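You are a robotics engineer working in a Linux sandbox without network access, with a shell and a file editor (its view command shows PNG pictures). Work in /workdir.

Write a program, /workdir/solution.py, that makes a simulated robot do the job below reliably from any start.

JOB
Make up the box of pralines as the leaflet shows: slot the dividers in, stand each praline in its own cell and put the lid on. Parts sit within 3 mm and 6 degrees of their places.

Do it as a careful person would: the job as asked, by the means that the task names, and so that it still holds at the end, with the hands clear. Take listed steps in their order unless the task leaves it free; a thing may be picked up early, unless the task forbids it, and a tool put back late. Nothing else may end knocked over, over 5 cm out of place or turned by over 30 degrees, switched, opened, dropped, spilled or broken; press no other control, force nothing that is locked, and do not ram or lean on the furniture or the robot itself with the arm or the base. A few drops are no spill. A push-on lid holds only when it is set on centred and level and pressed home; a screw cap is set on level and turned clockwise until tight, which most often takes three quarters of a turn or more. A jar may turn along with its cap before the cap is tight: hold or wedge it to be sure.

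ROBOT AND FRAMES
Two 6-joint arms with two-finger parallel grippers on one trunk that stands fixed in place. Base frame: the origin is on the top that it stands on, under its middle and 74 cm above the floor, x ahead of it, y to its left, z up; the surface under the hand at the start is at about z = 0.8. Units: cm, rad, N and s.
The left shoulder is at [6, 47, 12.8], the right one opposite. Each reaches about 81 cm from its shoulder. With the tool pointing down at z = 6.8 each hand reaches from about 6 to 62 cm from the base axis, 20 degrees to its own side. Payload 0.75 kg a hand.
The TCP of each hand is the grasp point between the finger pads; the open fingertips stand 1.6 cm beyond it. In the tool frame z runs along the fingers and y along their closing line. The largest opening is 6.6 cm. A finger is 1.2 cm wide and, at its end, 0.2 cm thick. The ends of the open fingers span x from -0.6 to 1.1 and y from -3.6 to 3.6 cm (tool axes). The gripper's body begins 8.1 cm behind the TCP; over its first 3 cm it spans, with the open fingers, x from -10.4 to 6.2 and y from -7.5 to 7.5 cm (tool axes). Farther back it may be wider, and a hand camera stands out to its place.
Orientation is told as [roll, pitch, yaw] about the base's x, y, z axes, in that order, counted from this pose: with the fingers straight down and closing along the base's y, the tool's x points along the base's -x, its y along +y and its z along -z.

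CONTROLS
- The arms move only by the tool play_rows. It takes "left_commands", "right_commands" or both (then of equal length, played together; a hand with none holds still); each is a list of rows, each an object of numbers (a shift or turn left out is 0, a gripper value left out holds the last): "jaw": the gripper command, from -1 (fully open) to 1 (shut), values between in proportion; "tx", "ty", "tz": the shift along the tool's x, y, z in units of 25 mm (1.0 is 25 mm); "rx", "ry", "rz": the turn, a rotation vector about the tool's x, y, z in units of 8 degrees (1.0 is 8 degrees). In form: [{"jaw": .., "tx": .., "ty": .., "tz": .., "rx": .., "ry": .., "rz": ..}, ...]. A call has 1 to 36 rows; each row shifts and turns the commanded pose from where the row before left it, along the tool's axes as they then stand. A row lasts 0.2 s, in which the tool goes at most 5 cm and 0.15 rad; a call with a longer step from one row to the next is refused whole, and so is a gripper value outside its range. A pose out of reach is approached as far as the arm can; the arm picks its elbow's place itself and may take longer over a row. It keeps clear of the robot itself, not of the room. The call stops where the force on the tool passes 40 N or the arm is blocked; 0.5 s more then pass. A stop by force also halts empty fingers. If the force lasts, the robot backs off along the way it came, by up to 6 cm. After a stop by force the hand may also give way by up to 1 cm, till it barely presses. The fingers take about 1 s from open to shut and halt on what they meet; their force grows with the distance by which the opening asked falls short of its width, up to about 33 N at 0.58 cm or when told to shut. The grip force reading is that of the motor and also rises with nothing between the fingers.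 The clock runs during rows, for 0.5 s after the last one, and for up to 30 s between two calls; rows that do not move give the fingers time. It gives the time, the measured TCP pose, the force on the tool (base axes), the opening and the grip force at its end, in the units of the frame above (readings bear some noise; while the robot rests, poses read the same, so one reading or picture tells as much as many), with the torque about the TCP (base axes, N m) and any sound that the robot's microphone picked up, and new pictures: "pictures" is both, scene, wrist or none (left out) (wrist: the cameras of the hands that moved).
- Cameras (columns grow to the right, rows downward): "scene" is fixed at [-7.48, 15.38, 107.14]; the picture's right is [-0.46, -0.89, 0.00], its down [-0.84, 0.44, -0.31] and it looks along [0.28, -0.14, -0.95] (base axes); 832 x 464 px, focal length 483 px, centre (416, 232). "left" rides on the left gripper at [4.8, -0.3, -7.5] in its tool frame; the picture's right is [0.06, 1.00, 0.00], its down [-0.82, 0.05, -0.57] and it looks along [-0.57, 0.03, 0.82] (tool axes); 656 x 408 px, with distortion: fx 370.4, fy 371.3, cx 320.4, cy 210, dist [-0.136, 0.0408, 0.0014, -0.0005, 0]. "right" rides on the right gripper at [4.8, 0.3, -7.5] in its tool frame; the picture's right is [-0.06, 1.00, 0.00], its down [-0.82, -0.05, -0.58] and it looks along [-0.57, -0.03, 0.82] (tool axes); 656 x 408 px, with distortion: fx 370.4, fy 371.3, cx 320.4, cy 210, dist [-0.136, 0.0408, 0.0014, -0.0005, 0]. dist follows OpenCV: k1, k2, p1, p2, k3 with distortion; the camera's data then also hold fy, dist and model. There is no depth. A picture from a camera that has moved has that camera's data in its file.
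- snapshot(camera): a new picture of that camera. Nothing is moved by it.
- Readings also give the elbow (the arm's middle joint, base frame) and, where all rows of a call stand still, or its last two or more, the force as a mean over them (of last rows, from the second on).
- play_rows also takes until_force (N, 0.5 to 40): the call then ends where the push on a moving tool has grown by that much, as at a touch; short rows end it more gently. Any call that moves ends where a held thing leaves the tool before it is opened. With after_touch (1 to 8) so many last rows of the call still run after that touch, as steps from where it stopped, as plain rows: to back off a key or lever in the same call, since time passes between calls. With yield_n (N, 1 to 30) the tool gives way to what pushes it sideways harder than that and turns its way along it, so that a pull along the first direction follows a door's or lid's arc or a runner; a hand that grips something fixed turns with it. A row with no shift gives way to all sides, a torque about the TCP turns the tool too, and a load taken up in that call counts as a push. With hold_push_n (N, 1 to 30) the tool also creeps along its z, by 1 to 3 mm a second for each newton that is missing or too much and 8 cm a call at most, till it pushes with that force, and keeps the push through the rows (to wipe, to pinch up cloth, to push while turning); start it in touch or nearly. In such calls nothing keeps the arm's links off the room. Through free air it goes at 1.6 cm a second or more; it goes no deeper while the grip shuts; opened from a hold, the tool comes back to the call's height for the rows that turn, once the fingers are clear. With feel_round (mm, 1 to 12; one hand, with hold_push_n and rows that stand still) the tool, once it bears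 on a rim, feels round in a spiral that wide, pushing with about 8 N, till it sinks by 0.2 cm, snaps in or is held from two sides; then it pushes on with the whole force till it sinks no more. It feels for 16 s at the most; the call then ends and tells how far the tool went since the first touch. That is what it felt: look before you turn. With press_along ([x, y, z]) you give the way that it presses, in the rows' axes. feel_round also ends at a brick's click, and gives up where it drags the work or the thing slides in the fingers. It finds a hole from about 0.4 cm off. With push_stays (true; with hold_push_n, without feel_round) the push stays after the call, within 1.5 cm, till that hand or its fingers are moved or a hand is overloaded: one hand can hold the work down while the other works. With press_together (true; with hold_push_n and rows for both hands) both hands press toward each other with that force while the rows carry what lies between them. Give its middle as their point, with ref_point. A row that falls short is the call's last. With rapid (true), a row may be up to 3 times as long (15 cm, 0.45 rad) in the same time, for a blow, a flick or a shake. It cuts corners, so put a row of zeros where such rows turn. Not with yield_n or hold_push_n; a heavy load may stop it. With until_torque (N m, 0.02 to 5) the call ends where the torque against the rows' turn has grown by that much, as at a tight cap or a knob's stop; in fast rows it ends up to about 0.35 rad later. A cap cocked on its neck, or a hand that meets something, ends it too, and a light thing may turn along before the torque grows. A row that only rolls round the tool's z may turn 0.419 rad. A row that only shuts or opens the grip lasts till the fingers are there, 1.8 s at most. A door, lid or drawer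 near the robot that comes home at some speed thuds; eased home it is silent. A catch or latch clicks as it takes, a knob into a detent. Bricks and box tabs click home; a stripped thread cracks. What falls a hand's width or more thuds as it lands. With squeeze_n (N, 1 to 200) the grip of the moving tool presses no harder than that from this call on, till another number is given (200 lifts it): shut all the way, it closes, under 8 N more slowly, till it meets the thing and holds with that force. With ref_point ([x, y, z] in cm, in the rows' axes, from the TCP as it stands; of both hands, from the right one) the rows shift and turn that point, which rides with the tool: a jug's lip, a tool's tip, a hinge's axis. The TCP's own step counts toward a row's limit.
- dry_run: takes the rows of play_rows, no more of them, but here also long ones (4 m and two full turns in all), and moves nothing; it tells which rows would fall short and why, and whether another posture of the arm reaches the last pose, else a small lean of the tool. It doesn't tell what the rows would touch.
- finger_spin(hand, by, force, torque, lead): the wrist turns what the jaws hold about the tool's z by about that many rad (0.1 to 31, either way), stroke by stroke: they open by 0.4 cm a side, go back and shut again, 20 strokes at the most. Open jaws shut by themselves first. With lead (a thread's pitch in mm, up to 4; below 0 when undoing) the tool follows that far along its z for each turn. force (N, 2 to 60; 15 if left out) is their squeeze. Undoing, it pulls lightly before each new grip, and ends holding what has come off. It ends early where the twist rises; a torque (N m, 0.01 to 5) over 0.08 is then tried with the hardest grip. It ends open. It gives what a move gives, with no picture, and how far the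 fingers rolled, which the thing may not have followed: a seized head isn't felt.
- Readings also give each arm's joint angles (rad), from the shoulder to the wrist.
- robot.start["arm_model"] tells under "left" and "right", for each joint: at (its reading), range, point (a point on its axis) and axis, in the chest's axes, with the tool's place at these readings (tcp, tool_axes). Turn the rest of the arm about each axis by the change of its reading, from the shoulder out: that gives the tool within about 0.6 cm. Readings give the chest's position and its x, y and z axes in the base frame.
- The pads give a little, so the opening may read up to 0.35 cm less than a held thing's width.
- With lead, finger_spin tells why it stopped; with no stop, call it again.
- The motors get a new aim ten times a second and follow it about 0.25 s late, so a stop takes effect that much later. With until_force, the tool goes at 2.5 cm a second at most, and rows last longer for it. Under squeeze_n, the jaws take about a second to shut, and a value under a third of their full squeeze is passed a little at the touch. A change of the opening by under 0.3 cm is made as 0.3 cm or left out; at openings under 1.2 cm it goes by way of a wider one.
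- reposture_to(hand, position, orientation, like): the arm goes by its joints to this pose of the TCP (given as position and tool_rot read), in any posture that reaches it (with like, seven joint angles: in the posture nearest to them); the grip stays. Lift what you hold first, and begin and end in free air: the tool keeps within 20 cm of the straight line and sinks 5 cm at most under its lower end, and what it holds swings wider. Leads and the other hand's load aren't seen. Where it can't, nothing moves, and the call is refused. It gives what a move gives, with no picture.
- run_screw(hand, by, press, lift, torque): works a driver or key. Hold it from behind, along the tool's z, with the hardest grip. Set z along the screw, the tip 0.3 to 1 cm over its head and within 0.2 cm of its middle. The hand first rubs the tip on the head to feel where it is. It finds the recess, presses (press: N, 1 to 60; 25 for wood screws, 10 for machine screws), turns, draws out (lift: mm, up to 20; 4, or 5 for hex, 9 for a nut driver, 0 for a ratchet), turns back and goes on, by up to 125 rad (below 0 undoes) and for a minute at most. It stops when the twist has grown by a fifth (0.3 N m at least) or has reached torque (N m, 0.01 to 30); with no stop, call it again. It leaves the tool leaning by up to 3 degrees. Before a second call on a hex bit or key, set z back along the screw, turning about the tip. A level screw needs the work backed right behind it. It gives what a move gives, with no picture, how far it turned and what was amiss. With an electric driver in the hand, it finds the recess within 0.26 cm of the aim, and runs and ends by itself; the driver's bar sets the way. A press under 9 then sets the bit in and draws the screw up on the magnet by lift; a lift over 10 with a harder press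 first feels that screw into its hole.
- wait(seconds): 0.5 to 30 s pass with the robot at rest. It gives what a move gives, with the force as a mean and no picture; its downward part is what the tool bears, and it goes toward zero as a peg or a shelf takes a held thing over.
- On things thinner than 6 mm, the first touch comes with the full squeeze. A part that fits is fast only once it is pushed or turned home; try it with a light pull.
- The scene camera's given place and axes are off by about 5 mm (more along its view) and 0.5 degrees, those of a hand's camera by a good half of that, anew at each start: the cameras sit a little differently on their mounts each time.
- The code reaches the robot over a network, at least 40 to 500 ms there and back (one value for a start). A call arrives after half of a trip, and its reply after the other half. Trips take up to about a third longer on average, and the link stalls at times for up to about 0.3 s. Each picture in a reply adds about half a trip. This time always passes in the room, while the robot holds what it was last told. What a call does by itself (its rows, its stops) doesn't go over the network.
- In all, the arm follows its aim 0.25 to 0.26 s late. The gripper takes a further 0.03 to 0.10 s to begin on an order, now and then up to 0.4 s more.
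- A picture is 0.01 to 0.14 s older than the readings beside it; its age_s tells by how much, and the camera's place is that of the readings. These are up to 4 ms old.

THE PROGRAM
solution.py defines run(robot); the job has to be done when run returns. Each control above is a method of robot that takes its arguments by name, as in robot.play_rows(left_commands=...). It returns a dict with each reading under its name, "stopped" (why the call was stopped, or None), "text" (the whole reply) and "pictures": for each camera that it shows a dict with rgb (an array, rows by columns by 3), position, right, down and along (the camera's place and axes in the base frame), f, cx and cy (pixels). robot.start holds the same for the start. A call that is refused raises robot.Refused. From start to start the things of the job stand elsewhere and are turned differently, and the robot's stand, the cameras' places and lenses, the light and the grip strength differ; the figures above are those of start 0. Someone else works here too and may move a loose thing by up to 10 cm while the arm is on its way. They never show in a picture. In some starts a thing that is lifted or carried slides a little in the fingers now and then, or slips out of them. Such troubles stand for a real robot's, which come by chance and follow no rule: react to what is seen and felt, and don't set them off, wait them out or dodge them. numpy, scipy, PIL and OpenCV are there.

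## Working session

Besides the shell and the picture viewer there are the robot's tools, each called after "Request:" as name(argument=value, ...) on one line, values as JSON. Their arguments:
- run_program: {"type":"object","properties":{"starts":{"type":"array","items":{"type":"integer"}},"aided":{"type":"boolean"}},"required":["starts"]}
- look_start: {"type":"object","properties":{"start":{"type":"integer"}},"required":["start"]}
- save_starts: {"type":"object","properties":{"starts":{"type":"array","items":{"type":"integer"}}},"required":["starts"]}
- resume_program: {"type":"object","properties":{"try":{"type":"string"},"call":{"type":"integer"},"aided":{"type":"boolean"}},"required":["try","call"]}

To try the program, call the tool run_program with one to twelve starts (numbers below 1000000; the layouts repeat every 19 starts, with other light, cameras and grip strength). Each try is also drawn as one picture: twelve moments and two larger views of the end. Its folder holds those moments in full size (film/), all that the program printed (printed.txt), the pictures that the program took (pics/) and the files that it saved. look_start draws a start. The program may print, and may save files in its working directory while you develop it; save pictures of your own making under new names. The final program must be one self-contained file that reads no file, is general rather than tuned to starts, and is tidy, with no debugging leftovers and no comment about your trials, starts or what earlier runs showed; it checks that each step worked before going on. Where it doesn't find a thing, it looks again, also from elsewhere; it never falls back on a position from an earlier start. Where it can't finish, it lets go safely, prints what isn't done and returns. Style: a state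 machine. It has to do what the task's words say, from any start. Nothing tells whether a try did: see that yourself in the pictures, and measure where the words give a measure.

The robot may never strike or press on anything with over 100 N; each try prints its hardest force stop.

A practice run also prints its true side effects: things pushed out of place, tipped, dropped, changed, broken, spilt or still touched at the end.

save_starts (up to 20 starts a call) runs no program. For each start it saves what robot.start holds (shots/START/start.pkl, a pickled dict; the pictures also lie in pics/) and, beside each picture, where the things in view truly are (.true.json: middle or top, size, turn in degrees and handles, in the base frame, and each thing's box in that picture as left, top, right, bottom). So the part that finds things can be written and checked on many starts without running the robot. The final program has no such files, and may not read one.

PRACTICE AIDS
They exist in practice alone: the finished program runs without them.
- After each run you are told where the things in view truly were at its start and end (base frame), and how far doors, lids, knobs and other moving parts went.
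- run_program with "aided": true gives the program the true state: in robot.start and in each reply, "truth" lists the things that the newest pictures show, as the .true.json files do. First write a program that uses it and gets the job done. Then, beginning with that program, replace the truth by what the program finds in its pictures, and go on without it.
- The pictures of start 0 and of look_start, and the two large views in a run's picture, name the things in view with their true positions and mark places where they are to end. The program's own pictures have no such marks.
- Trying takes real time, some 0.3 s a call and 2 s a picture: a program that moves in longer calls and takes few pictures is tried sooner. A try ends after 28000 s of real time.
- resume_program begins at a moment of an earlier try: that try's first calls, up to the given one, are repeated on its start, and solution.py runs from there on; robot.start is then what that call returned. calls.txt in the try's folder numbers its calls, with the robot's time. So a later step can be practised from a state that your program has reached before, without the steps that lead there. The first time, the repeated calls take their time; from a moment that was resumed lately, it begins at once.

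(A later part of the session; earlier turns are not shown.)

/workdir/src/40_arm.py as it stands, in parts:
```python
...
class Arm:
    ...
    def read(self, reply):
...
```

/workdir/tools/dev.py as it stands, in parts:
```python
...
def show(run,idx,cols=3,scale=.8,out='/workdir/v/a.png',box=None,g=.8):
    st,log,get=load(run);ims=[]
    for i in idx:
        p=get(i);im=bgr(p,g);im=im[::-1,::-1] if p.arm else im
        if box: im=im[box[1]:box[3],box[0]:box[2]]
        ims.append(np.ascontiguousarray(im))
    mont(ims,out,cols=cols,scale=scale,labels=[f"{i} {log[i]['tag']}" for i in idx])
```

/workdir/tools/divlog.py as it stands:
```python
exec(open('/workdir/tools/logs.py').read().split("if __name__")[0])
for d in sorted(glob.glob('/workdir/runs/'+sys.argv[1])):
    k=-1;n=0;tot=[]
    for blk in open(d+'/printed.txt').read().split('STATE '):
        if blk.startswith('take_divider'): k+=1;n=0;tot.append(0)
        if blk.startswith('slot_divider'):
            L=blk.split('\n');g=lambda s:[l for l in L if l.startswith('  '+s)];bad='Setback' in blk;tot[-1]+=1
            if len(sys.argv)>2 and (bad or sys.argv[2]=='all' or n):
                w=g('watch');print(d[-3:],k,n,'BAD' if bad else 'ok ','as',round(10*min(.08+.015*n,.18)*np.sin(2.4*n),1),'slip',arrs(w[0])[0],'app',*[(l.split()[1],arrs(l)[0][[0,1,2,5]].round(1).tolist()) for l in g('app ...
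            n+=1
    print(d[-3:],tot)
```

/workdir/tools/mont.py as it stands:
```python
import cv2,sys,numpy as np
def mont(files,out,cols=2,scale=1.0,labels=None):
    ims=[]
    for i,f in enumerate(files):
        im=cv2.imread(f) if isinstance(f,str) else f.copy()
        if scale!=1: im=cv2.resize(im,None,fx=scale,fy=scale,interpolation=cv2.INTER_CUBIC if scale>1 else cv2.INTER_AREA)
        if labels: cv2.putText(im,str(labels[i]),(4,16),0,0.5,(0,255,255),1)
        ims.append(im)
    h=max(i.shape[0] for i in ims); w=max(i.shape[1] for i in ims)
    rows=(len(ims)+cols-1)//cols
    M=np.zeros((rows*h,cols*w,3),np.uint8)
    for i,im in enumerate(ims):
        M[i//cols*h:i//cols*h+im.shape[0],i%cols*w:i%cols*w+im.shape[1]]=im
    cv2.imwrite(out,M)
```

Request:
run_program(starts=[201,190,191,192,193,194,195,198,199])

```text
start 201: the program ran to its end; ended at 1542 s after 668 calls; force stops 0; side effects: none; picture: runs/026_start201/film.png
truly, at the start (base frame, cm): long divider middle [20.9, 36.0, 1.7], turned -90.0 degrees; long divider middle [23.7, 36.0, 1.7], turned -90.0 degrees; short divider middle [26.5, 36.0, 1.7], turned -90.0 degrees; short divider middle [29.3, 36.0, 1.7], turned -90.0 degrees; short divider middle [32.1, 36.0, 1.7], turned -90.0 degrees; dark praline middle [43.1, 6.2, 1.2], turned -36.0 degrees; dark praline middle [29.1, -10.0, 2.6], turned -3.0 degrees; dark praline middle [13.9, -23.1, 1.2], turned -167.0 degrees; dark praline middle [30.2, -23.2, 2.6], turned 36.0 degrees; cherry praline middle [49.7, 3.9, 1.3], turned 18.0 degrees; cherry praline middle [31.5, -36.2, 1.3], turned -45.0 degrees; cherry praline middle [47.0, -21.4, 1.4], turned -18.0 degrees; cherry praline middle [45.9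, -32.3, 1.3], turned -178.0 degrees; pistachio praline middle [42.1, 21.9, 1.2], turned -12.0 degrees; pistachio praline middle [37.9, -2.4, 1.2], turned 14.0 degrees; layered praline middle [47.1, -11.3, 1.2], turned -17.0 degrees
truly, at the end (base frame, cm): long divider middle [32.9, 9.9, 2.1], turned -90.0 degrees; long divider middle [29.0, 9.9, 2.1], turned -90.0 degrees; short divider middle [31.0, 5.9, 2.1], turned 0.0 degrees; short divider middle [31.0, 9.9, 2.1], turned 0.0 degrees; short divider middle [31.0, 14.0, 2.1], turned 0.0 degrees; dark praline middle [27.0, 15.9, 2.4], turned -42.0 degrees; dark praline middle [31.1, 7.9, 2.4], turned -18.0 degrees; dark praline middle [30.9, 11.8, 2.4], turned -93.0 degrees; dark praline middle [35.0, 4.0, 2.4], turned 38.0 degrees; cherry praline middle [35.0, 16.0, 2.5], turned 1.0 degrees; cherry praline middle [27.0, 4.0, 2.5], turned -27.0 degrees; cherry praline middle [31.0, 3.8, 2.5], turned -80.0 degrees; cherry praline middle [30.9, 16.0, 2.5], turned -69.0 degrees; pistachio praline middle [35.1, 7.8, 2.4], turned -38.0 degrees; pistachio praline middle [27.0, 11.8, 2.4], turned 45.0 degrees; layered praline middle [35.1, 11.8, 2.4], turned 0.0 degrees

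start 190: the program ran to its end; ended at 1595 s after 671 calls; force stops 0; side effects: none; picture: runs/026_start190/film.png
truly, at the start (base frame, cm): long divider middle [20.9, 31.0, 1.7], turned -90.0 degrees; long divider middle [23.7, 31.0, 1.7], turned -90.0 degrees; short divider middle [26.5, 31.0, 1.7], turned -90.0 degrees; short divider middle [29.3, 31.0, 1.7], turned -90.0 degrees; short divider middle [32.1, 31.0, 1.7], turned -90.0 degrees; dark praline middle [13.5, -9.5, 1.2], turned 8.0 degrees; dark praline middle [36.5, -27.0, 2.6], turned -129.0 degrees; dark praline middle [39.9, -42.5, 1.2], turned -64.0 degrees; dark praline middle [16.5, -14.7, 1.2], turned -20.0 degrees; cherry praline middle [19.0, -22.3, 1.3], turned -70.0 degrees; cherry praline middle [48.6, 0.2, 1.3], turned -151.0 degrees; cherry praline middle [16.0, -0.1, 1.3], turned 27.0 degrees; cherry praline middle [35.2, -36.3, 2.7], turned 89.0 degrees; pistachio praline middle [14.3, -31.7, 1.2], turned 60.0 degrees; layered praline middle [25.1, -23.9, 2.6], turned -87.0 degrees; layered praline middle [35.3, -18.9, 2.6], turned 69.0 degrees
truly, at the end (base frame, cm): long divider middle [33.0, 4.9, 2.1], turned -90.0 degrees; long divider middle [29.0, 4.9, 2.1], turned -90.0 degrees; short divider middle [31.0, 0.9, 2.1], turned 0.0 degrees; short divider middle [31.0, 4.9, 2.1], turned 0.0 degrees; short divider middle [30.9, 8.9, 2.1], turned 0.0 degrees; dark praline middle [26.9, 10.9, 2.4], turned 37.0 degrees; dark praline middle [31.0, 3.0, 2.4], turned -167.0 degrees; dark praline middle [35.1, -1.2, 2.4], turned -28.0 degrees; dark praline middle [31.2, 7.0, 2.4], turned -53.0 degrees; cherry praline middle [26.9, -1.0, 2.5], turned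 -29.0 degrees; cherry praline middle [31.1, -1.1, 2.5], turned -151.0 degrees; cherry praline middle [34.9, 10.8, 2.5], turned 58.0 degrees; cherry praline middle [31.0, 11.0, 2.5], turned 118.0 degrees; pistachio praline middle [26.9, 7.0, 2.4], turned -9.0 degrees; pistachio praline middle [35.1, 3.0, 2.4], turned 55.0 degrees; layered praline middle [35.0, 7.1, 2.4], turned -90.0 degrees

start 191: the program ran to its end; ended at 1650 s after 676 calls; force stops 0; side effects: none; picture: runs/026_start191/film.png
truly, at the start (base frame, cm): long divider middle [10.9, 26.0, 1.7], turned -90.0 degrees; long divider middle [13.7, 26.0, 1.7], turned -90.0 degrees; short divider middle [16.5, 26.0, 1.7], turned -90.0 degrees; short divider middle [19.3, 26.0, 1.7], turned -90.0 degrees; short divider middle [22.1, 26.0, 1.7], turned -90.0 degrees; dark praline middle [36.3, -1.3, 1.2], turned -9.0 degrees; dark praline middle [6.1, -9.8, 1.2], turned 120.0 degrees; dark praline middle [24.8, -22.0, 2.6], turned 162.0 degrees; dark praline middle [35.2, -40.3, 1.2], turned -82.0 degrees; cherry praline middle [17.0, -34.1, 2.7], turned -167.0 degrees; cherry praline middle [39.0, -7.0, 1.3], turned -176.0 degrees; cherry praline middle [9.2, -28.2, 1.3], turned -84.0 degrees; cherry praline middle [33.6, -17.7, 1.3], turned 120.0 degrees; pistachio praline middle [39.1, -23.4, 1.2], turned 131.0 degrees; pistachio praline middle [6.8, -16.7, 1.2], turned 10.0 degrees; layered praline middle [1.8, -23.1, 1.2], turned -84.0 degrees
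truly, at the end (base frame, cm): long divider middle [22.9, -0.2, 2.1], turned -90.0 degrees; long divider middle [18.9, -0.1, 2.1], turned -90.0 degrees; short divider middle [20.9, -4.1, 2.1], turned 0.0 degrees; short divider middle [20.9, -0.1, 2.1], turned 0.0 degrees; short divider middle [20.9, 3.9, 2.1], turned 0.0 degrees; dark praline middle [20.9, -2.2, 2.4], turned -31.0 degrees; dark praline middle [17.0, 5.9, 2.4], turned 120.0 degrees; dark praline middle [25.0, -6.0, 2.4], turned 148.0 degrees; dark praline middle [21.0, 2.0, 2.4], turned -60.0 degrees; cherry praline middle [21.0, -6.1, 2.5], turned 100.0 degrees; cherry praline middle [25.0, 5.9, 2.5], turned -132.0 degrees; cherry praline middle [20.9, 5.8, 2.5], turned -143.0 degrees; cherry praline middle [16.9, -6.2, 2.5], turned 150.0 degrees; pistachio praline middle [25.1, -2.1, 2.4], turned 156.0 degrees; pistachio praline middle [17.1, 2.0, 2.4], turned 95.0 degrees; layered praline middle [25.0, 1.9, 2.4], turned -90.0 degrees

start 192: the program ran to its end; ended at 1454 s after 604 calls; force stops 0; side effects: none; picture: runs/026_start192/film.png
truly, at the start (base frame, cm): long divider middle [20.9, 36.0, 1.7], turned -90.0 degrees; long divider middle [23.7, 36.0, 1.7], turned -90.0 degrees; short divider middle [26.5, 36.0, 1.7], turned -90.0 degrees; short divider middle [29.3, 36.0, 1.7], turned -90.0 degrees; short divider middle [32.1, 36.0, 1.7], turned -90.0 degrees; dark praline middle [49.1, 1.4, 1.2], turned -140.0 degrees; dark praline middle [42.7, -35.0, 1.2], turned 162.0 degrees; dark praline middle [43.4, -9.4, 1.2], turned 29.0 degrees; dark praline middle [35.5, -26.6, 2.6], turned 141.0 degrees; cherry praline middle [35.4, -14.7, 2.7], turned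 142.0 degrees; cherry praline middle [19.2, -9.7, 1.3], turned -171.0 degrees; cherry praline middle [12.3, -5.3, 1.3], turned 55.0 degrees; cherry praline middle [12.5, -17.6, 1.3], turned -17.0 degrees; pistachio praline middle [32.0, -6.8, 2.6], turned 147.0 degrees; pistachio praline middle [18.9, -21.5, 1.2], turned 102.0 degrees; layered praline middle [43.9, -2.4, 1.2], turned 8.0 degrees
truly, at the end (base frame, cm): long divider middle [33.0, 9.9, 2.1], turned -90.0 degrees; long divider middle [29.0, 9.9, 2.1], turned -90.0 degrees; short divider middle [30.9, 6.0, 2.1], turned 0.0 degrees; short divider middle [30.9, 9.9, 2.1], turned 0.0 degrees; short divider middle [31.0, 13.9, 2.1], turned 0.0 degrees; dark praline middle [26.9, 15.8, 2.4], turned -150.0 degrees; dark praline middle [35.0, 4.0, 2.4], turned -169.0 degrees; dark praline middle [31.0, 8.0, 2.4], turned 72.0 degrees; dark praline middle [31.1, 12.0, 2.4], turned 152.0 degrees; cherry praline middle [26.9, 3.8, 2.5], turned 142.0 degrees; cherry praline middle [35.0, 16.0, 2.5], turned -152.0 degrees; cherry praline middle [30.9, 15.9, 2.5], turned 102.0 degrees; cherry praline middle [31.0, 3.8, 2.5], turned -50.0 degrees; pistachio praline middle [27.0, 11.9, 2.4], turned 169.0 degrees; pistachio praline middle [35.1, 7.9, 2.4], turned 129.0 degrees; layered praline middle [35.0, 11.8, 2.4], turned 0.0 degrees

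start 193: the program ran to its end; ended at 1684 s after 644 calls; force stops 0; side effects: none; picture: runs/026_start193/film.png
truly, at the start (base frame, cm): long divider middle [20.9, 36.0, 1.7], turned -90.0 degrees; long divider middle [23.7, 36.0, 1.7], turned -90.0 degrees; short divider middle [26.5, 36.0, 1.7], turned -90.0 degrees; short divider middle [29.3, 36.0, 1.7], turned -90.0 degrees; short divider middle [32.1, 36.0, 1.7], turned -90.0 degrees; dark praline middle [18.4, -32.8, 1.2], turned 53.0 degrees; dark praline middle [25.8, -16.4, 2.6], turned 127.0 degrees; dark praline middle [12.0, -15.6, 1.2], turned 64.0 degrees; dark praline middle [49.0, -9.1, 1.2], turned 111.0 degrees; cherry praline middle [47.6, -2.4, 1.3], turned 109.0 degrees; cherry praline middle [32.1, -3.9, 1.3], turned -52.0 degrees; cherry praline middle [42.5, -7.6, 1.5], turned -132.0 degrees; cherry praline middle [31.0, -26.0, 2.7], turned -56.0 degrees; pistachio praline middle [41.6, 14.6, 1.2], turned -95.0 degrees; pistachio praline middle [18.5, -27.1, 1.2], turned -56.0 degrees; layered praline middle [18.9, 2.7, 1.2], turned -28.0 degrees
truly, at the end (base frame, cm): long divider middle [33.0, 10.0, 2.1], turned -90.0 degrees; long divider middle [29.0, 10.0, 2.1], turned -90.0 degrees; short divider middle [31.0, 6.0, 2.1], turned 0.0 degrees; short divider middle [31.0, 10.0, 2.1], turned 0.0 degrees; short divider middle [31.0, 14.0, 2.1], turned 0.0 degrees; dark praline middle [35.2, 4.0, 2.4], turned 38.0 degrees; dark praline middle [31.1, 8.0, 2.4], turned 121.0 degrees; dark praline middle [27.1, 16.0, 2.4], turned 124.0 degrees; dark praline middle [31.1, 11.8, 2.4], turned 122.0 degrees; cherry praline middle [31.2, 16.1, 2.5],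 turned 111.0 degrees; cherry praline middle [35.1, 15.9, 2.5], turned -21.0 degrees; cherry praline middle [31.2, 3.9, 2.5], turned -62.0 degrees; cherry praline middle [27.1, 3.9, 2.5], turned -59.0 degrees; pistachio praline middle [27.1, 11.8, 2.4], turned -128.0 degrees; pistachio praline middle [35.3, 8.0, 2.4], turned -38.0 degrees; layered praline middle [35.1, 11.9, 2.4], turned -90.0 degrees

start 194: the program ran to its end; ended at 1743 s after 707 calls; force stops 0; side effects: none; picture: runs/026_start194/film.png
truly, at the start (base frame, cm): long divider middle [15.9, 31.0, 1.7], turned -90.0 degrees; long divider middle [18.7, 31.0, 1.7], turned -90.0 degrees; short divider middle [21.5, 31.0, 1.7], turned -90.0 degrees; short divider middle [24.3, 31.0, 1.7], turned -90.0 degrees; short divider middle [27.1, 31.0, 1.7], turned -90.0 degrees; dark praline middle [7.9, 9.6, 1.2], turned -117.0 degrees; dark praline middle [29.0, -15.0, 2.6], turned 153.0 degrees; dark praline middle [6.1, -11.7, 1.2], turned -50.0 degrees; dark praline middle [21.9, -18.4, 2.6], turned 150.0 degrees; cherry praline middle [43.8, -25.0, 1.3], turned -77.0 degrees; cherry praline middle [38.2, 3.3, 1.3], turned 161.0 degrees; cherry praline middle [23.9, -41.5, 1.3], turned 25.0 degrees; cherry praline middle [9.5, -18.7, 1.3], turned -147.0 degrees; pistachio praline middle [13.4, 2.9, 1.2], turned 33.0 degrees; pistachio praline middle [37.4, 10.0, 1.2], turned -142.0 degrees; layered praline middle [27.7, -9.1, 1.2], turned 113.0 degrees
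truly, at the end (base frame, cm): long divider middle [28.1, 5.0, 2.1], turned -90.0 degrees; long divider middle [24.1, 4.9, 2.1], turned -90.0 degrees; short divider middle [26.1, 1.0, 2.1], turned 0.0 degrees; short divider middle [26.1, 4.9, 2.1], turned 0.0 degrees; short divider middle [26.1, 8.9, 2.1], turned 0.0 degrees; dark praline middle [22.2, 11.0, 2.4], turned -117.0 degrees; dark praline middle [30.2, -1.0, 2.4], turned 137.0 degrees; dark praline middle [26.1, 3.0, 2.4], turned -34.0 degrees; dark praline middle [26.1, 7.0, 2.4], turned 134.0 degrees; cherry praline middle [26.1, -1.1, 2.5], turned -62.0 degrees; cherry praline middle [30.2, 10.9, 2.5], turned 159.0 degrees; cherry praline middle [26.2, 10.9, 2.5], turned 118.0 degrees; cherry praline middle [21.9, -1.0, 2.5], turned -179.0 degrees; pistachio praline middle [30.2, 3.1, 2.4], turned 114.0 degrees; pistachio praline middle [22.0, 6.8, 2.4], turned -171.0 degrees; layered praline middle [22.1, 2.9, 2.4], turned 90.0 degrees

start 195: the program ran to its end; ended at 1588 s after 660 calls; force stops 0; side effects: none; picture: runs/026_start195/film.png
truly, at the start (base frame, cm): long divider middle [20.9, 21.0, 1.7], turned -90.0 degrees; long divider middle [23.7, 21.0, 1.7], turned -90.0 degrees; short divider middle [26.5, 21.0, 1.7], turned -90.0 degrees; short divider middle [29.3, 21.0, 1.7], turned -90.0 degrees; short divider middle [32.1, 21.0, 1.7], turned -90.0 degrees; dark praline middle [33.0, -33.9, 2.6], turned 144.0 degrees; dark praline middle [49.4, -21.5, 1.2], turned 129.0 degrees; dark praline middle [38.7, -50.4, 1.2], turned -10.0 degrees; dark praline middle [43.7, -24.3, 1.2], turned 51.0 degrees; cherry praline middle [45.7, -43.5, 1.3], turned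 -121.0 degrees; cherry praline middle [26.3, -49.3, 1.3], turned 65.0 degrees; cherry praline middle [26.7, -28.8, 2.7], turned 169.0 degrees; cherry praline middle [34.1, -26.1, 2.7], turned 69.0 degrees; pistachio praline middle [18.1, -28.9, 1.2], turned -99.0 degrees; pistachio praline middle [50.3, -10.5, 1.2], turned 175.0 degrees; layered praline middle [32.7, -52.0, 1.2], turned 80.0 degrees
truly, at the end (base frame, cm): long divider middle [33.0, -5.1, 2.1], turned -90.0 degrees; long divider middle [29.0, -5.1, 2.1], turned -90.0 degrees; short divider middle [31.0, -9.1, 2.1], turned 0.0 degrees; short divider middle [31.0, -5.0, 2.1], turned 0.0 degrees; short divider middle [31.0, -1.0, 2.1], turned 0.0 degrees; dark praline middle [31.1, -3.0, 2.4], turned 173.0 degrees; dark praline middle [26.9, 0.9, 2.4], turned 176.0 degrees; dark praline middle [31.0, -7.0, 2.4], turned 46.0 degrees; dark praline middle [34.9, -11.1, 2.4], turned 82.0 degrees; cherry praline middle [34.8, 1.0, 2.5], turned -76.0 degrees; cherry praline middle [30.9, 1.0, 2.5], turned 174.0 degrees; cherry praline middle [30.9, -11.2, 2.5], turned 170.0 degrees; cherry praline middle [26.9, -11.2, 2.5], turned 84.0 degrees; pistachio praline middle [35.0, -7.0, 2.4], turned -84.0 degrees; pistachio praline middle [27.0, -3.0, 2.4], turned -140.0 degrees; layered praline middle [34.9, -2.9, 2.4], turned -180.0 degrees

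start 198: the program ran to its end; ended at 1604 s after 686 calls; force stops 0; side effects: none; picture: runs/026_start198/film.png
truly, at the start (base frame, cm): long divider middle [20.9, 36.0, 1.7], turned -90.0 degrees; long divider middle [23.7, 36.0, 1.7], turned -90.0 degrees; short divider middle [26.5, 36.0, 1.7], turned -90.0 degrees; short divider middle [29.3, 36.0, 1.7], turned -90.0 degrees; short divider middle [32.1, 36.0, 1.7], turned -90.0 degrees; dark praline middle [43.7, -29.3, 1.2], turned 152.0 degrees; dark praline middle [42.0, 5.1, 1.2], turned -66.0 degrees; dark praline middle [15.4, -30.4, 1.2], turned 120.0 degrees; dark praline middle [14.7, -12.5, 1.2], turned -47.0 degrees; cherry praline middle [46.4, -1.3, 1.3], turned -169.0 degrees; cherry praline middle [34.8, -21.6, 2.7], turned -37.0 degrees; cherry praline middle [20.1, -2.9, 1.3], turned 114.0 degrees; cherry praline middle [42.8, -6.2, 1.3], turned -27.0 degrees; pistachio praline middle [42.4, -13.0, 1.2], turned 174.0 degrees; pistachio praline middle [23.2, -24.3, 2.6], turned -108.0 degrees; layered praline middle [29.6, -18.7, 2.6], turned -93.0 degrees
truly, at the end (base frame, cm): long divider middle [33.0, 10.0, 2.1], turned -90.0 degrees; long divider middle [29.1, 10.0, 2.1], turned -91.0 degrees; short divider middle [31.0, 6.0, 2.1], turned -1.0 degrees; short divider middle [31.0, 10.0, 2.1], turned -1.0 degrees; short divider middle [31.1, 14.0, 2.1], turned -1.0 degrees; dark praline middle [34.9, 4.0, 2.4], turned -175.0 degrees; dark praline middle [31.1, 12.1, 2.4], turned -93.0 degrees; dark praline middle [31.1, 8.0, 2.4], turned 106.0 degrees; dark praline middle [27.1, 16.1, 2.4], turned -16.0 degrees; cherry praline middle [31.0, 3.9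, 2.5], turned -171.0 degrees; cherry praline middle [27.0, 3.9, 2.5], turned -39.0 degrees; cherry praline middle [31.0, 16.1, 2.5], turned 144.0 degrees; cherry praline middle [35.1, 16.0, 2.5], turned 76.0 degrees; pistachio praline middle [27.1, 12.1, 2.4], turned -72.0 degrees; pistachio praline middle [35.1, 8.0, 2.4], turned -109.0 degrees; layered praline middle [35.0, 11.9, 2.4], turned -91.0 degrees

start 199: the program ran to its end; ended at 40 s after 84 calls; force stops 0; side effects: none; picture: runs/026_start199/film.png
truly, at the start (base frame, cm): long divider middle [20.9, 36.0, 1.7], turned -90.0 degrees; long divider middle [23.7, 36.0, 1.7], turned -90.0 degrees; short divider middle [26.5, 36.0, 1.7], turned -90.0 degrees; short divider middle [29.3, 36.0, 1.7], turned -90.0 degrees; short divider middle [32.1, 36.0, 1.7], turned -90.0 degrees; dark praline middle [46.2, 9.8, 1.2], turned 78.0 degrees; dark praline middle [43.0, -29.1, 1.2], turned 59.0 degrees; dark praline middle [18.9, -21.6, 1.2], turned 97.0 degrees; dark praline middle [31.0, -12.9, 2.6], turned 112.0 degrees; cherry praline middle [42.8, -5.8, 1.3], turned -38.0 degrees; cherry praline middle [24.3, -2.0, 1.3], turned 99.0 degrees; cherry praline middle [29.2, -21.1, 2.7], turned -27.0 degrees; pistachio praline middle [24.6, -8.7, 2.6], turned -134.0 degrees; pistachio praline middle [49.9, -5.8, 1.2], turned -62.0 degrees; layered praline middle [36.9, -20.8, 2.6], turned 131.0 degrees; layered praline middle [18.1, -27.4, 1.2], turned 65.0 degrees
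truly, at the end (base frame, cm): long divider middle [20.9, 36.0, 1.7], turned -90.0 degrees; long divider middle [23.7, 36.0, 1.7], turned -90.0 degrees; short divider middle [26.5, 36.0, 1.7], turned -90.0 degrees; short divider middle [29.3, 36.0, 1.7], turned -90.0 degrees; short divider middle [32.1, 36.0, 1.7], turned -90.0 degrees; dark praline middle [46.2, 9.8, 1.2], turned 78.0 degrees; dark praline middle [43.0, -29.1, 1.2], turned 59.0 degrees; dark praline middle [18.9, -21.6, 1.2], turned 97.0 degrees; dark praline middle [31.0, -12.9, 2.6], turned 112.0 degrees; cherry praline middle [42.8, -5.8, 1.3], turned -38.0 degrees; cherry praline middle [24.3, -2.0, 1.3], turned 99.0 degrees; cherry praline middle [29.2, -21.1, 2.7], turned -27.0 degrees; pistachio praline middle [24.6, -8.7, 2.6], turned -134.0 degrees; pistachio praline middle [49.9, -5.8, 1.2], turned -62.0 degrees; layered praline middle [36.9, -20.8, 2.6], turned 131.0 degrees; layered praline middle [18.1, -27.4, 1.2], turned 65.0 degrees
```

```bash
cd /workdir; for r in 201 190 191 192 193 194 195 198 199; do echo == $r; grep -E "Setback|Not done|made up|  LID" runs/026_start$r/printed.txt | cut -c1-110 | uniq -c; done; head -12 runs/026_start199/printed.txt | cut -c1-150; python - <<'E'
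exec(open('/workdir/tools/dev.py').read())
show('026_start199',[4,5,6],cols=2,scale=.9)
E
```

```text
== 201
      1 Setback: the divider did not go into its slots
      1   LID 191 13.9 [-0.56 -0.76  0.19  0.    0.   -0.1 ] [13.9  14.02  1.07]
      1 The box is made up.
== 190
      1 Setback: the dark praline is not where it was
      3 Setback: the layered praline is not where it was
      1   LID 195 12.89 [-0.85 -0.98 -0.03  0.    0.    0.02] [12.89 13.18  1.37]
      1 The box is made up.
== 191
      2 Setback: the cherry praline is not where it was
      1 Setback: the layered praline is not where it was
      1   LID 194 12.56 [-0.21 -0.87  0.2   0.    0.    0.09] [12.56 12.57  0.36]
      1 The box is made up.
== 192
      1 Setback: the divider did not go into its slots
      1 Setback: the cherry praline has moved
      1 Setback: the cherry praline is not where it was
      1   LID 178 12.75 [-0.69  0.11  0.5   0.    0.   -0.08] [12.75 13.07  1.64]
      1 The box is made up.
== 193
      1   LID 185 12.81 [ 0.35 -0.54  0.11  0.    0.    0.17] [12.81 12.97  1.11]
      1 The box is made up.
== 194
      1 Setback: no dark praline is in sight
      1 Setback: the right arm was stopped: stopped in row 9 (right hand): the held thing left the tool; the commanded
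      1 Setback: the pistachio praline slipped out of the fingers
      1   LID 216 12.28 [-0.91 -0.91 -0.27  0.    0.    0.1 ] [12.28 12.64  1.57]
      1 The box is made up.
== 195
      9 Setback: the divider did not go into its slots
      1 Setback: a layered praline is out of reach
      1   LID 182 12.07 [-0.35 -0.83  0.45  0.    0.    0.04] [12.07 12.49  1.58]
      1 The box is made up.
== 198
      1 Setback: the divider did not go into its slots
      1 Setback: the dark praline has moved
      1 Setback: the dark praline is not where it was
      1   LID 202 12.17 [-0.07 -0.94  0.08  0.    0.    0.01] [12.17 12.33  1.07]
      1 The box is made up.
== 199
     24 Setback: the box was not found
      1 Not done: dividers not slotted in: 5; pralines not in their cells: 12; lid not on: 1
STATE set_up_cameras 0 0
STATE find_box 10 15.9
Setback: the box was not found
STATE find_box 13 15.9
Setback: the box was not found
STATE find_box 16 15.9
Setback: the box was not found
STATE find_box 19 15.9
Setback: the box was not found
STATE find_box 22 15.9
Setback: the box was not found
STATE find_box 25 15.9
```

View /workdir/v/a.png

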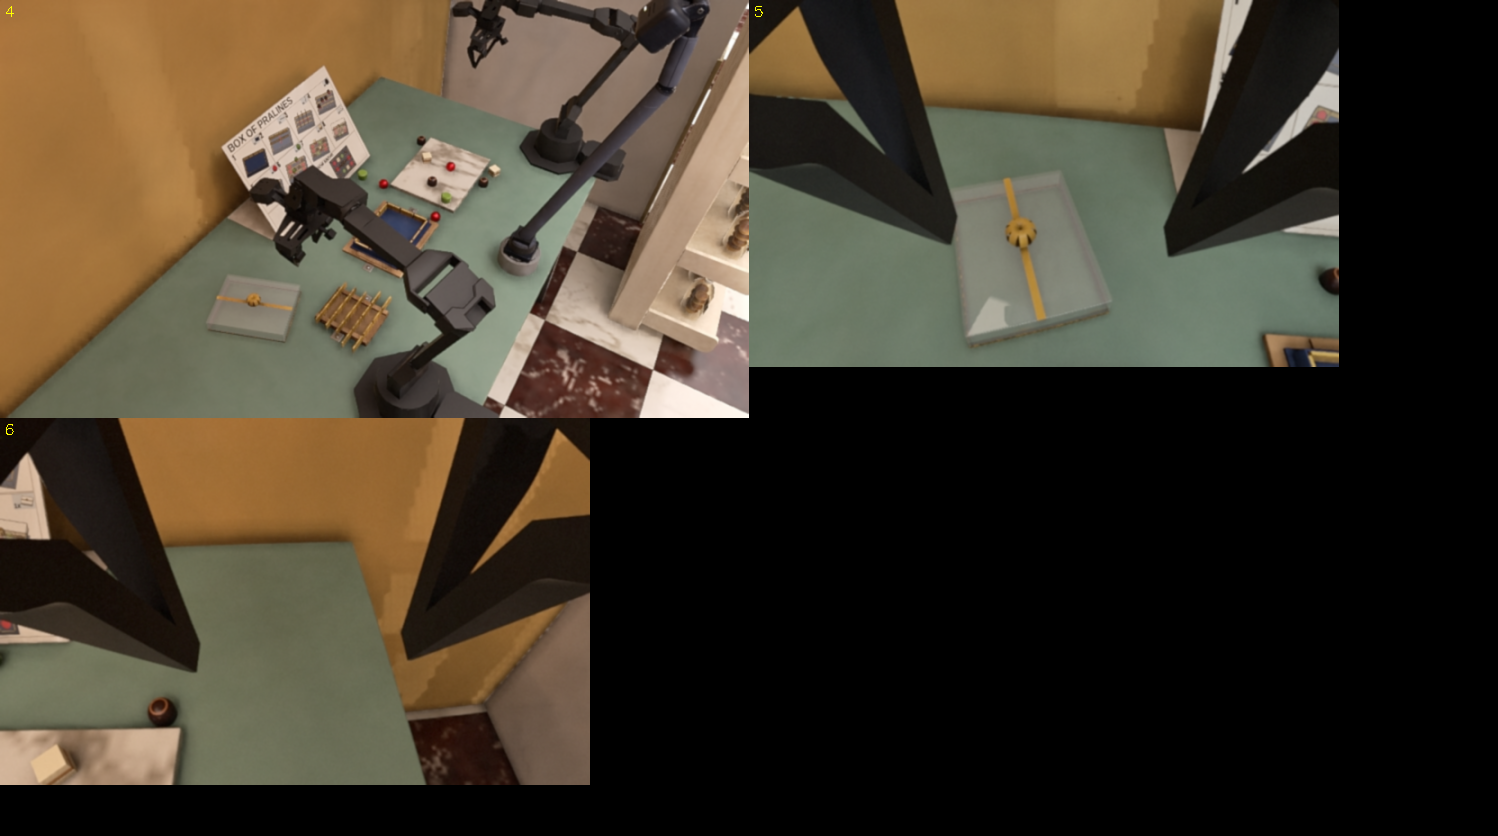

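```bash
cd /workdir && python tools/divlog.py '026_start195' all | sed -E "s/ as [-0-9.]+//" | cut -c1-220; grep -E "^(box|rack)|watch gap|  watch .*at \[.* [0-9]{2}\.[0-9]+ " runs/026_start195/printed.txt | cut -c1-120 | head -30; grep -n -B3 -A3 "out of reach" runs/026_start195/printed.txt | cut -c1-150; grep -h "^things" runs/026_start19{5,4,0}/printed.txt | sed -E 's/array|[()\[]|\]|,|\. ?/ /g; s/ +/ /g' | cut -c1-600
```

```text
195 0 0 BAD slip [ 0.6  0.8 -0.1] app ('2', [-0.8, 0.3, -0.9, -0.2]) P2[ 2.2 -0.2  3.1]1 P3[-2.5 -1.5  4.8]2 P4[-2.5 -1.9  9.2 -0.4  0.1 -0.3]2
195 0 1 ok  slip [-1.3  0.2 -6.2] app ('3', [0.4, -0.6, -1.9, 0.4]) P2[0.  0.5 0.7]-1 P3[ 1.2 -0.2 -0.2]-1 P4[ 1.7 -2.   2.4 -1.1 -0.7 -0. ]8 W1.0[-0.9  2.9 -1.9] W0.97[-0.5  0.1 -0.1]
195 1 0 BAD slip [0.3 1.1 0.1] app ('1', [0.4, -0.7, 0.0, 0.1]) P2[1.3 1.1 2. ]2 P3[ 1.4 -0.8  8.1]5 P4[ 1.6 -1.3 12.6 -0.5 -0.7 -0.2]5
195 1 1 BAD slip [0.9 1.5 3.3] app ('2', [0.7, -0.2, -0.0, -0.1]) P2[1.3 1.4 0.1]6 P3[ 1.9 -1.   9.4]7 P4[ 2.2 -1.5 13.9 -0.5 -0.5 -0.4]7
195 1 2 BAD slip [1.3 1.5 2.6] app ('4', [-0.0, 0.0, -0.7, 0.0]) P2[ 2.1 -0.6  4.7]4 P3[-1.6 -2.2  4.6]1 P4[-1.4 -2.7  9.  -0.6 -0.3 -0.2]1
195 1 3 BAD slip [-0.8  0.3 -5.8] app ('2', [0.8, 0.7, -0.9, -0.1]) P2[0.8 0.3 3.7]2 P3[-0.1 -2.2  5.3]2 P4[ 0.  -2.7  9.8 -0.3 -0.2 -0.3]2
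195 1 4 ok  slip [-1.2 -0.3 -6.1] app ('2', [0.1, -0.0, -1.4, 0.1]) P2[ 0.9  0.8 -2.4]-1 P3[-0.6  0.8 -3.2]-1 P4[ 0.5 -1.   0.  -0.5 -0.1  0. ]10 W0.95[-0.1  0.3 -0.2] W0.86[-0.2  0.2 -0.3]
195 2 0 ok  slip [-0.5 -0.1 -0. ] app ('5', [0.6, -0.4, 1.1, -0.2]) P2[ 0.3  1.2 -3.5]4 P3[ 1.1 -0.9 -4. ]-5 P4[-0.5 -1.1 -0.6 -0.7  0.6  0.1]7 W0.91[-0.1 -0.2  0. ] W0.77[-0.1  0.1  0.5]
195 3 0 BAD slip [-0.8  0.1  0.3] app ('1', [0.3, -0.2, -0.7, -0.1]) P2[-1.7  1.   0.7]6 P3[-1.5 -1.5  9.2]5 P4[-1.9 -1.9 13.7 -0.3  0.9  0.1]5
195 3 1 BAD slip [0.3 0.2 4. ] app ('2', [-0.2, 0.6, -1.8, 0.1]) P2[-2.   0.   4.9]6 P3[-1.3 -1.6 12. ]5 P4[-1.9 -2.2 16.5 -0.6  1.5  0.4]5
195 3 2 BAD slip [0.8 1.  1.9] app ('5', [0.7, 0.5, -2.8, 0.0]) P2[-0.2  0.6 -0.1]5 P3[-1.3 -1.8  8.5]2 P4[-1.6 -2.1 13.  -0.1  0.8  0.6]2
195 3 3 ok  slip [ 1.2 -0.2  4.6] app ('5', [-1.0, 0.3, -1.8, -0.2]) P2[ 0.1  0.1 -0.3]5 P3[ 0.  -0.8 -3.7]-4 P4[-0.4 -1.3 -0.5 -0.6  0.6 -0.2]8 W0.91[ 0.1  0.1 -0.1] W0.86[-0.1  0.1 -0.2]
195 4 0 BAD slip [-0.8 -0.7  0.7] app ('5', [0.4, -0.1, -0.7, -0.0]) P2[-3.1  0.1  6. ]5 P3[-1.1 -1.6 12.4]7 P4[-1.8 -2.1 16.9 -0.5  1.6  0.3]7
195 4 1 ok  slip [-0.1  0.5 -1.6] app ('2', [0.1, -0.6, 0.8, -0.1]) P2[ 0.2  0.7 -0.4]2 P3[-0.9 -0.1  0. ]-2 P4[-2.3 -1.9 -0.2 -0.9  1.   0.1]5 W0.97[-0.7 -0.1  0.1] W0.96[-0.4 -0.1  0.1]
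195 [2, 5, 1, 4, 2]
box right 7 0.97 239 [-16.46  -7.69  -0.76   1.12   2.96  -3.18]
box right 8 0.96 201 [-1.4  -3.29 -0.11 -0.27  0.35 -0.2 ]
box right 9 0.98 284 [ 0.32  0.09  1.25  0.06  0.17 -0.13]
box right 10 0.97 161 [ 0.6  -1.26  0.28 -0.03  0.02 -0.17]
box left 11 0.97 268 [  1.44 -13.24   3.59  -1.25  -1.01  -0.25]
box left 12 0.98 282 [ 0.13  0.33  0.12 -0.26  0.01  0.09]
box left 13 0.83 187 [ 0.2   0.87 -0.25  0.05  0.19 -0.05]
box left 14 0.95 166 [ 0.09  0.16  0.9   0.02 -0.17  0.06]
rack left 26 0.86 355 [29.46 41.59  1.55 -0.2   0.02 -0.01]
rack left 27 0.84 368 [ 0.29 -0.08  0.45 -0.22 -0.11  0.06]
watch gap 35
  watch 0.99 173 slip [ 0.62  0.75 -0.13] at [ 0.81  5.76 33.6   3.33  0.13  0.5 ]
  watch 1.0 179 slip [-1.32  0.16 -6.23] at [ 0.86  1.14 31.61 -2.75  0.03 -0.18]
  watch 0.99 158 slip [0.28 1.1  0.05] at [ 1.28  5.65 34.09  3.89 -0.41  0.21]
  watch 0.93 149 slip [0.91 1.46 3.27] at [ 0.07  2.37 35.8   6.72 -0.66 -0.1 ]
  watch 0.95 162 slip [1.26 1.47 2.59] at [-3.58  4.44 32.29  6.17 -0.11 -0.04]
  watch 0.98 168 slip [-0.79  0.29 -5.84] at [ 2.09  0.69 34.07 -2.83 -0.15  0.12]
  watch 0.99 137 slip [-1.16 -0.32 -6.13] at [-2.04  0.81 33.86 -2.82 -0.41 -0.08]
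watch gap 39
  watch 1.0 141 slip [-0.46 -0.06 -0.04] at [ 6.58  6.1  90.92  4.32  0.38  0.28]
  watch 1.0 228 slip [-0.84  0.12  0.35] at [-14.04  14.18  91.17   4.71   0.22  -0.2 ]
  watch 0.84 190 slip [0.32 0.25 4.04] at [-13.95  13.44  98.36   7.71   0.93   0.12]
  watch 1.0 226 slip [0.82 0.97 1.88] at [-21.18  13.44  95.11   6.03   0.83  -0.09]
  watch 0.81 181 slip [ 1.22 -0.16  4.56] at [-23.36  12.82 107.1    8.51   1.7   -0.09]
  watch 0.82 191 slip [-0.78 -0.65  0.7 ] at [-34.08  25.03 105.94   4.12   1.8   -0.37]
  watch 0.93 215 slip [-0.07  0.49 -1.55] at [-37.47  25.76  93.11   2.8    0.05   0.29]
435-  CELL layered praline (-4.0, -2.0) 165 12.05 [-0.61 -0.43  1.4   0.    0.   -0.35] [12.05 12.94  0.91]
436-STATE choose 590 1387.1
437-STATE inspect 590 1387.1
438:Setback: a layered praline is out of reach
439-STATE choose 590 1387.1
440-STATE inspect 590 1387.1
441-  confirm 166 [('la', 11.1, array([ 33.1 , -51.95,   1.3 ]), 0)]
things 'la' 50 33 -52 'la' 39 22 -19 'li' 39 45 25 'da' 39 44 -24 'da' 38 39 -50 'da' 38 49 -21 'da' 35 33 -34 'pi' 32 18 -29 'pi' 28 50 -10 'ch' 15 27 -29 'ch' 15 34 -26 'ch' 15 27 -49 'ch' 14 46 -43 'li' 5 35 -11 'da' 3 30 18 
things 'la' 64 27 -9 'li' 50 45 41 'da' 32 29 -15 'la' 32 30 -23 'pi' 28 13 3 'pi' 23 37 10 'da' 16 6 -12 'ch' 14 9 -19 'ch' 13 23 -42 'ch' 13 44 -25 'da' 12 8 10 'ch' 11 38 3 'li' 7 31 -1 'li' 2 29 15 
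things 'li' 51 45 41 'la' 41 30 -23 'la' 36 27 -10 'pi' 34 13 3 'pi' 22 37 10 'da' 15 22 -19 'li' 13 26 -13 'ch' 11 43 -26 'ch' 11 9 -18 'ch' 11 38 3 'ch' 10 24 -42 'li' 6 21 6 'li' 6 29 -4 'li' 4 26 -7 'li' 3 22 -2 'la' 3 4 -1 'li' 3 24 -2 
things 'la' 71 27 -9 'li' 56 45 41 'la' 40 30 -23 'pi' 17 37 10 'la' 6 1 -4 'li' 5 29 17 'li' 3 22 6 'li' 3 30 2 'li' 2 23 11 
things 'li' 32 44 26 'da' 29 41 -43 'pi' 26 18 9 'la' 26 36 -19 'da' 26 38 -28 'pi' 17 15 -32 'la' 15 25 -24 'ch' 13 49 -0 'da' 13 15 -9 'ch' 13 36 -37 'ch' 12 20 -22 'da' 12 17 -15 'ch' 11 17 -0 'li' 5 37 -2 
```

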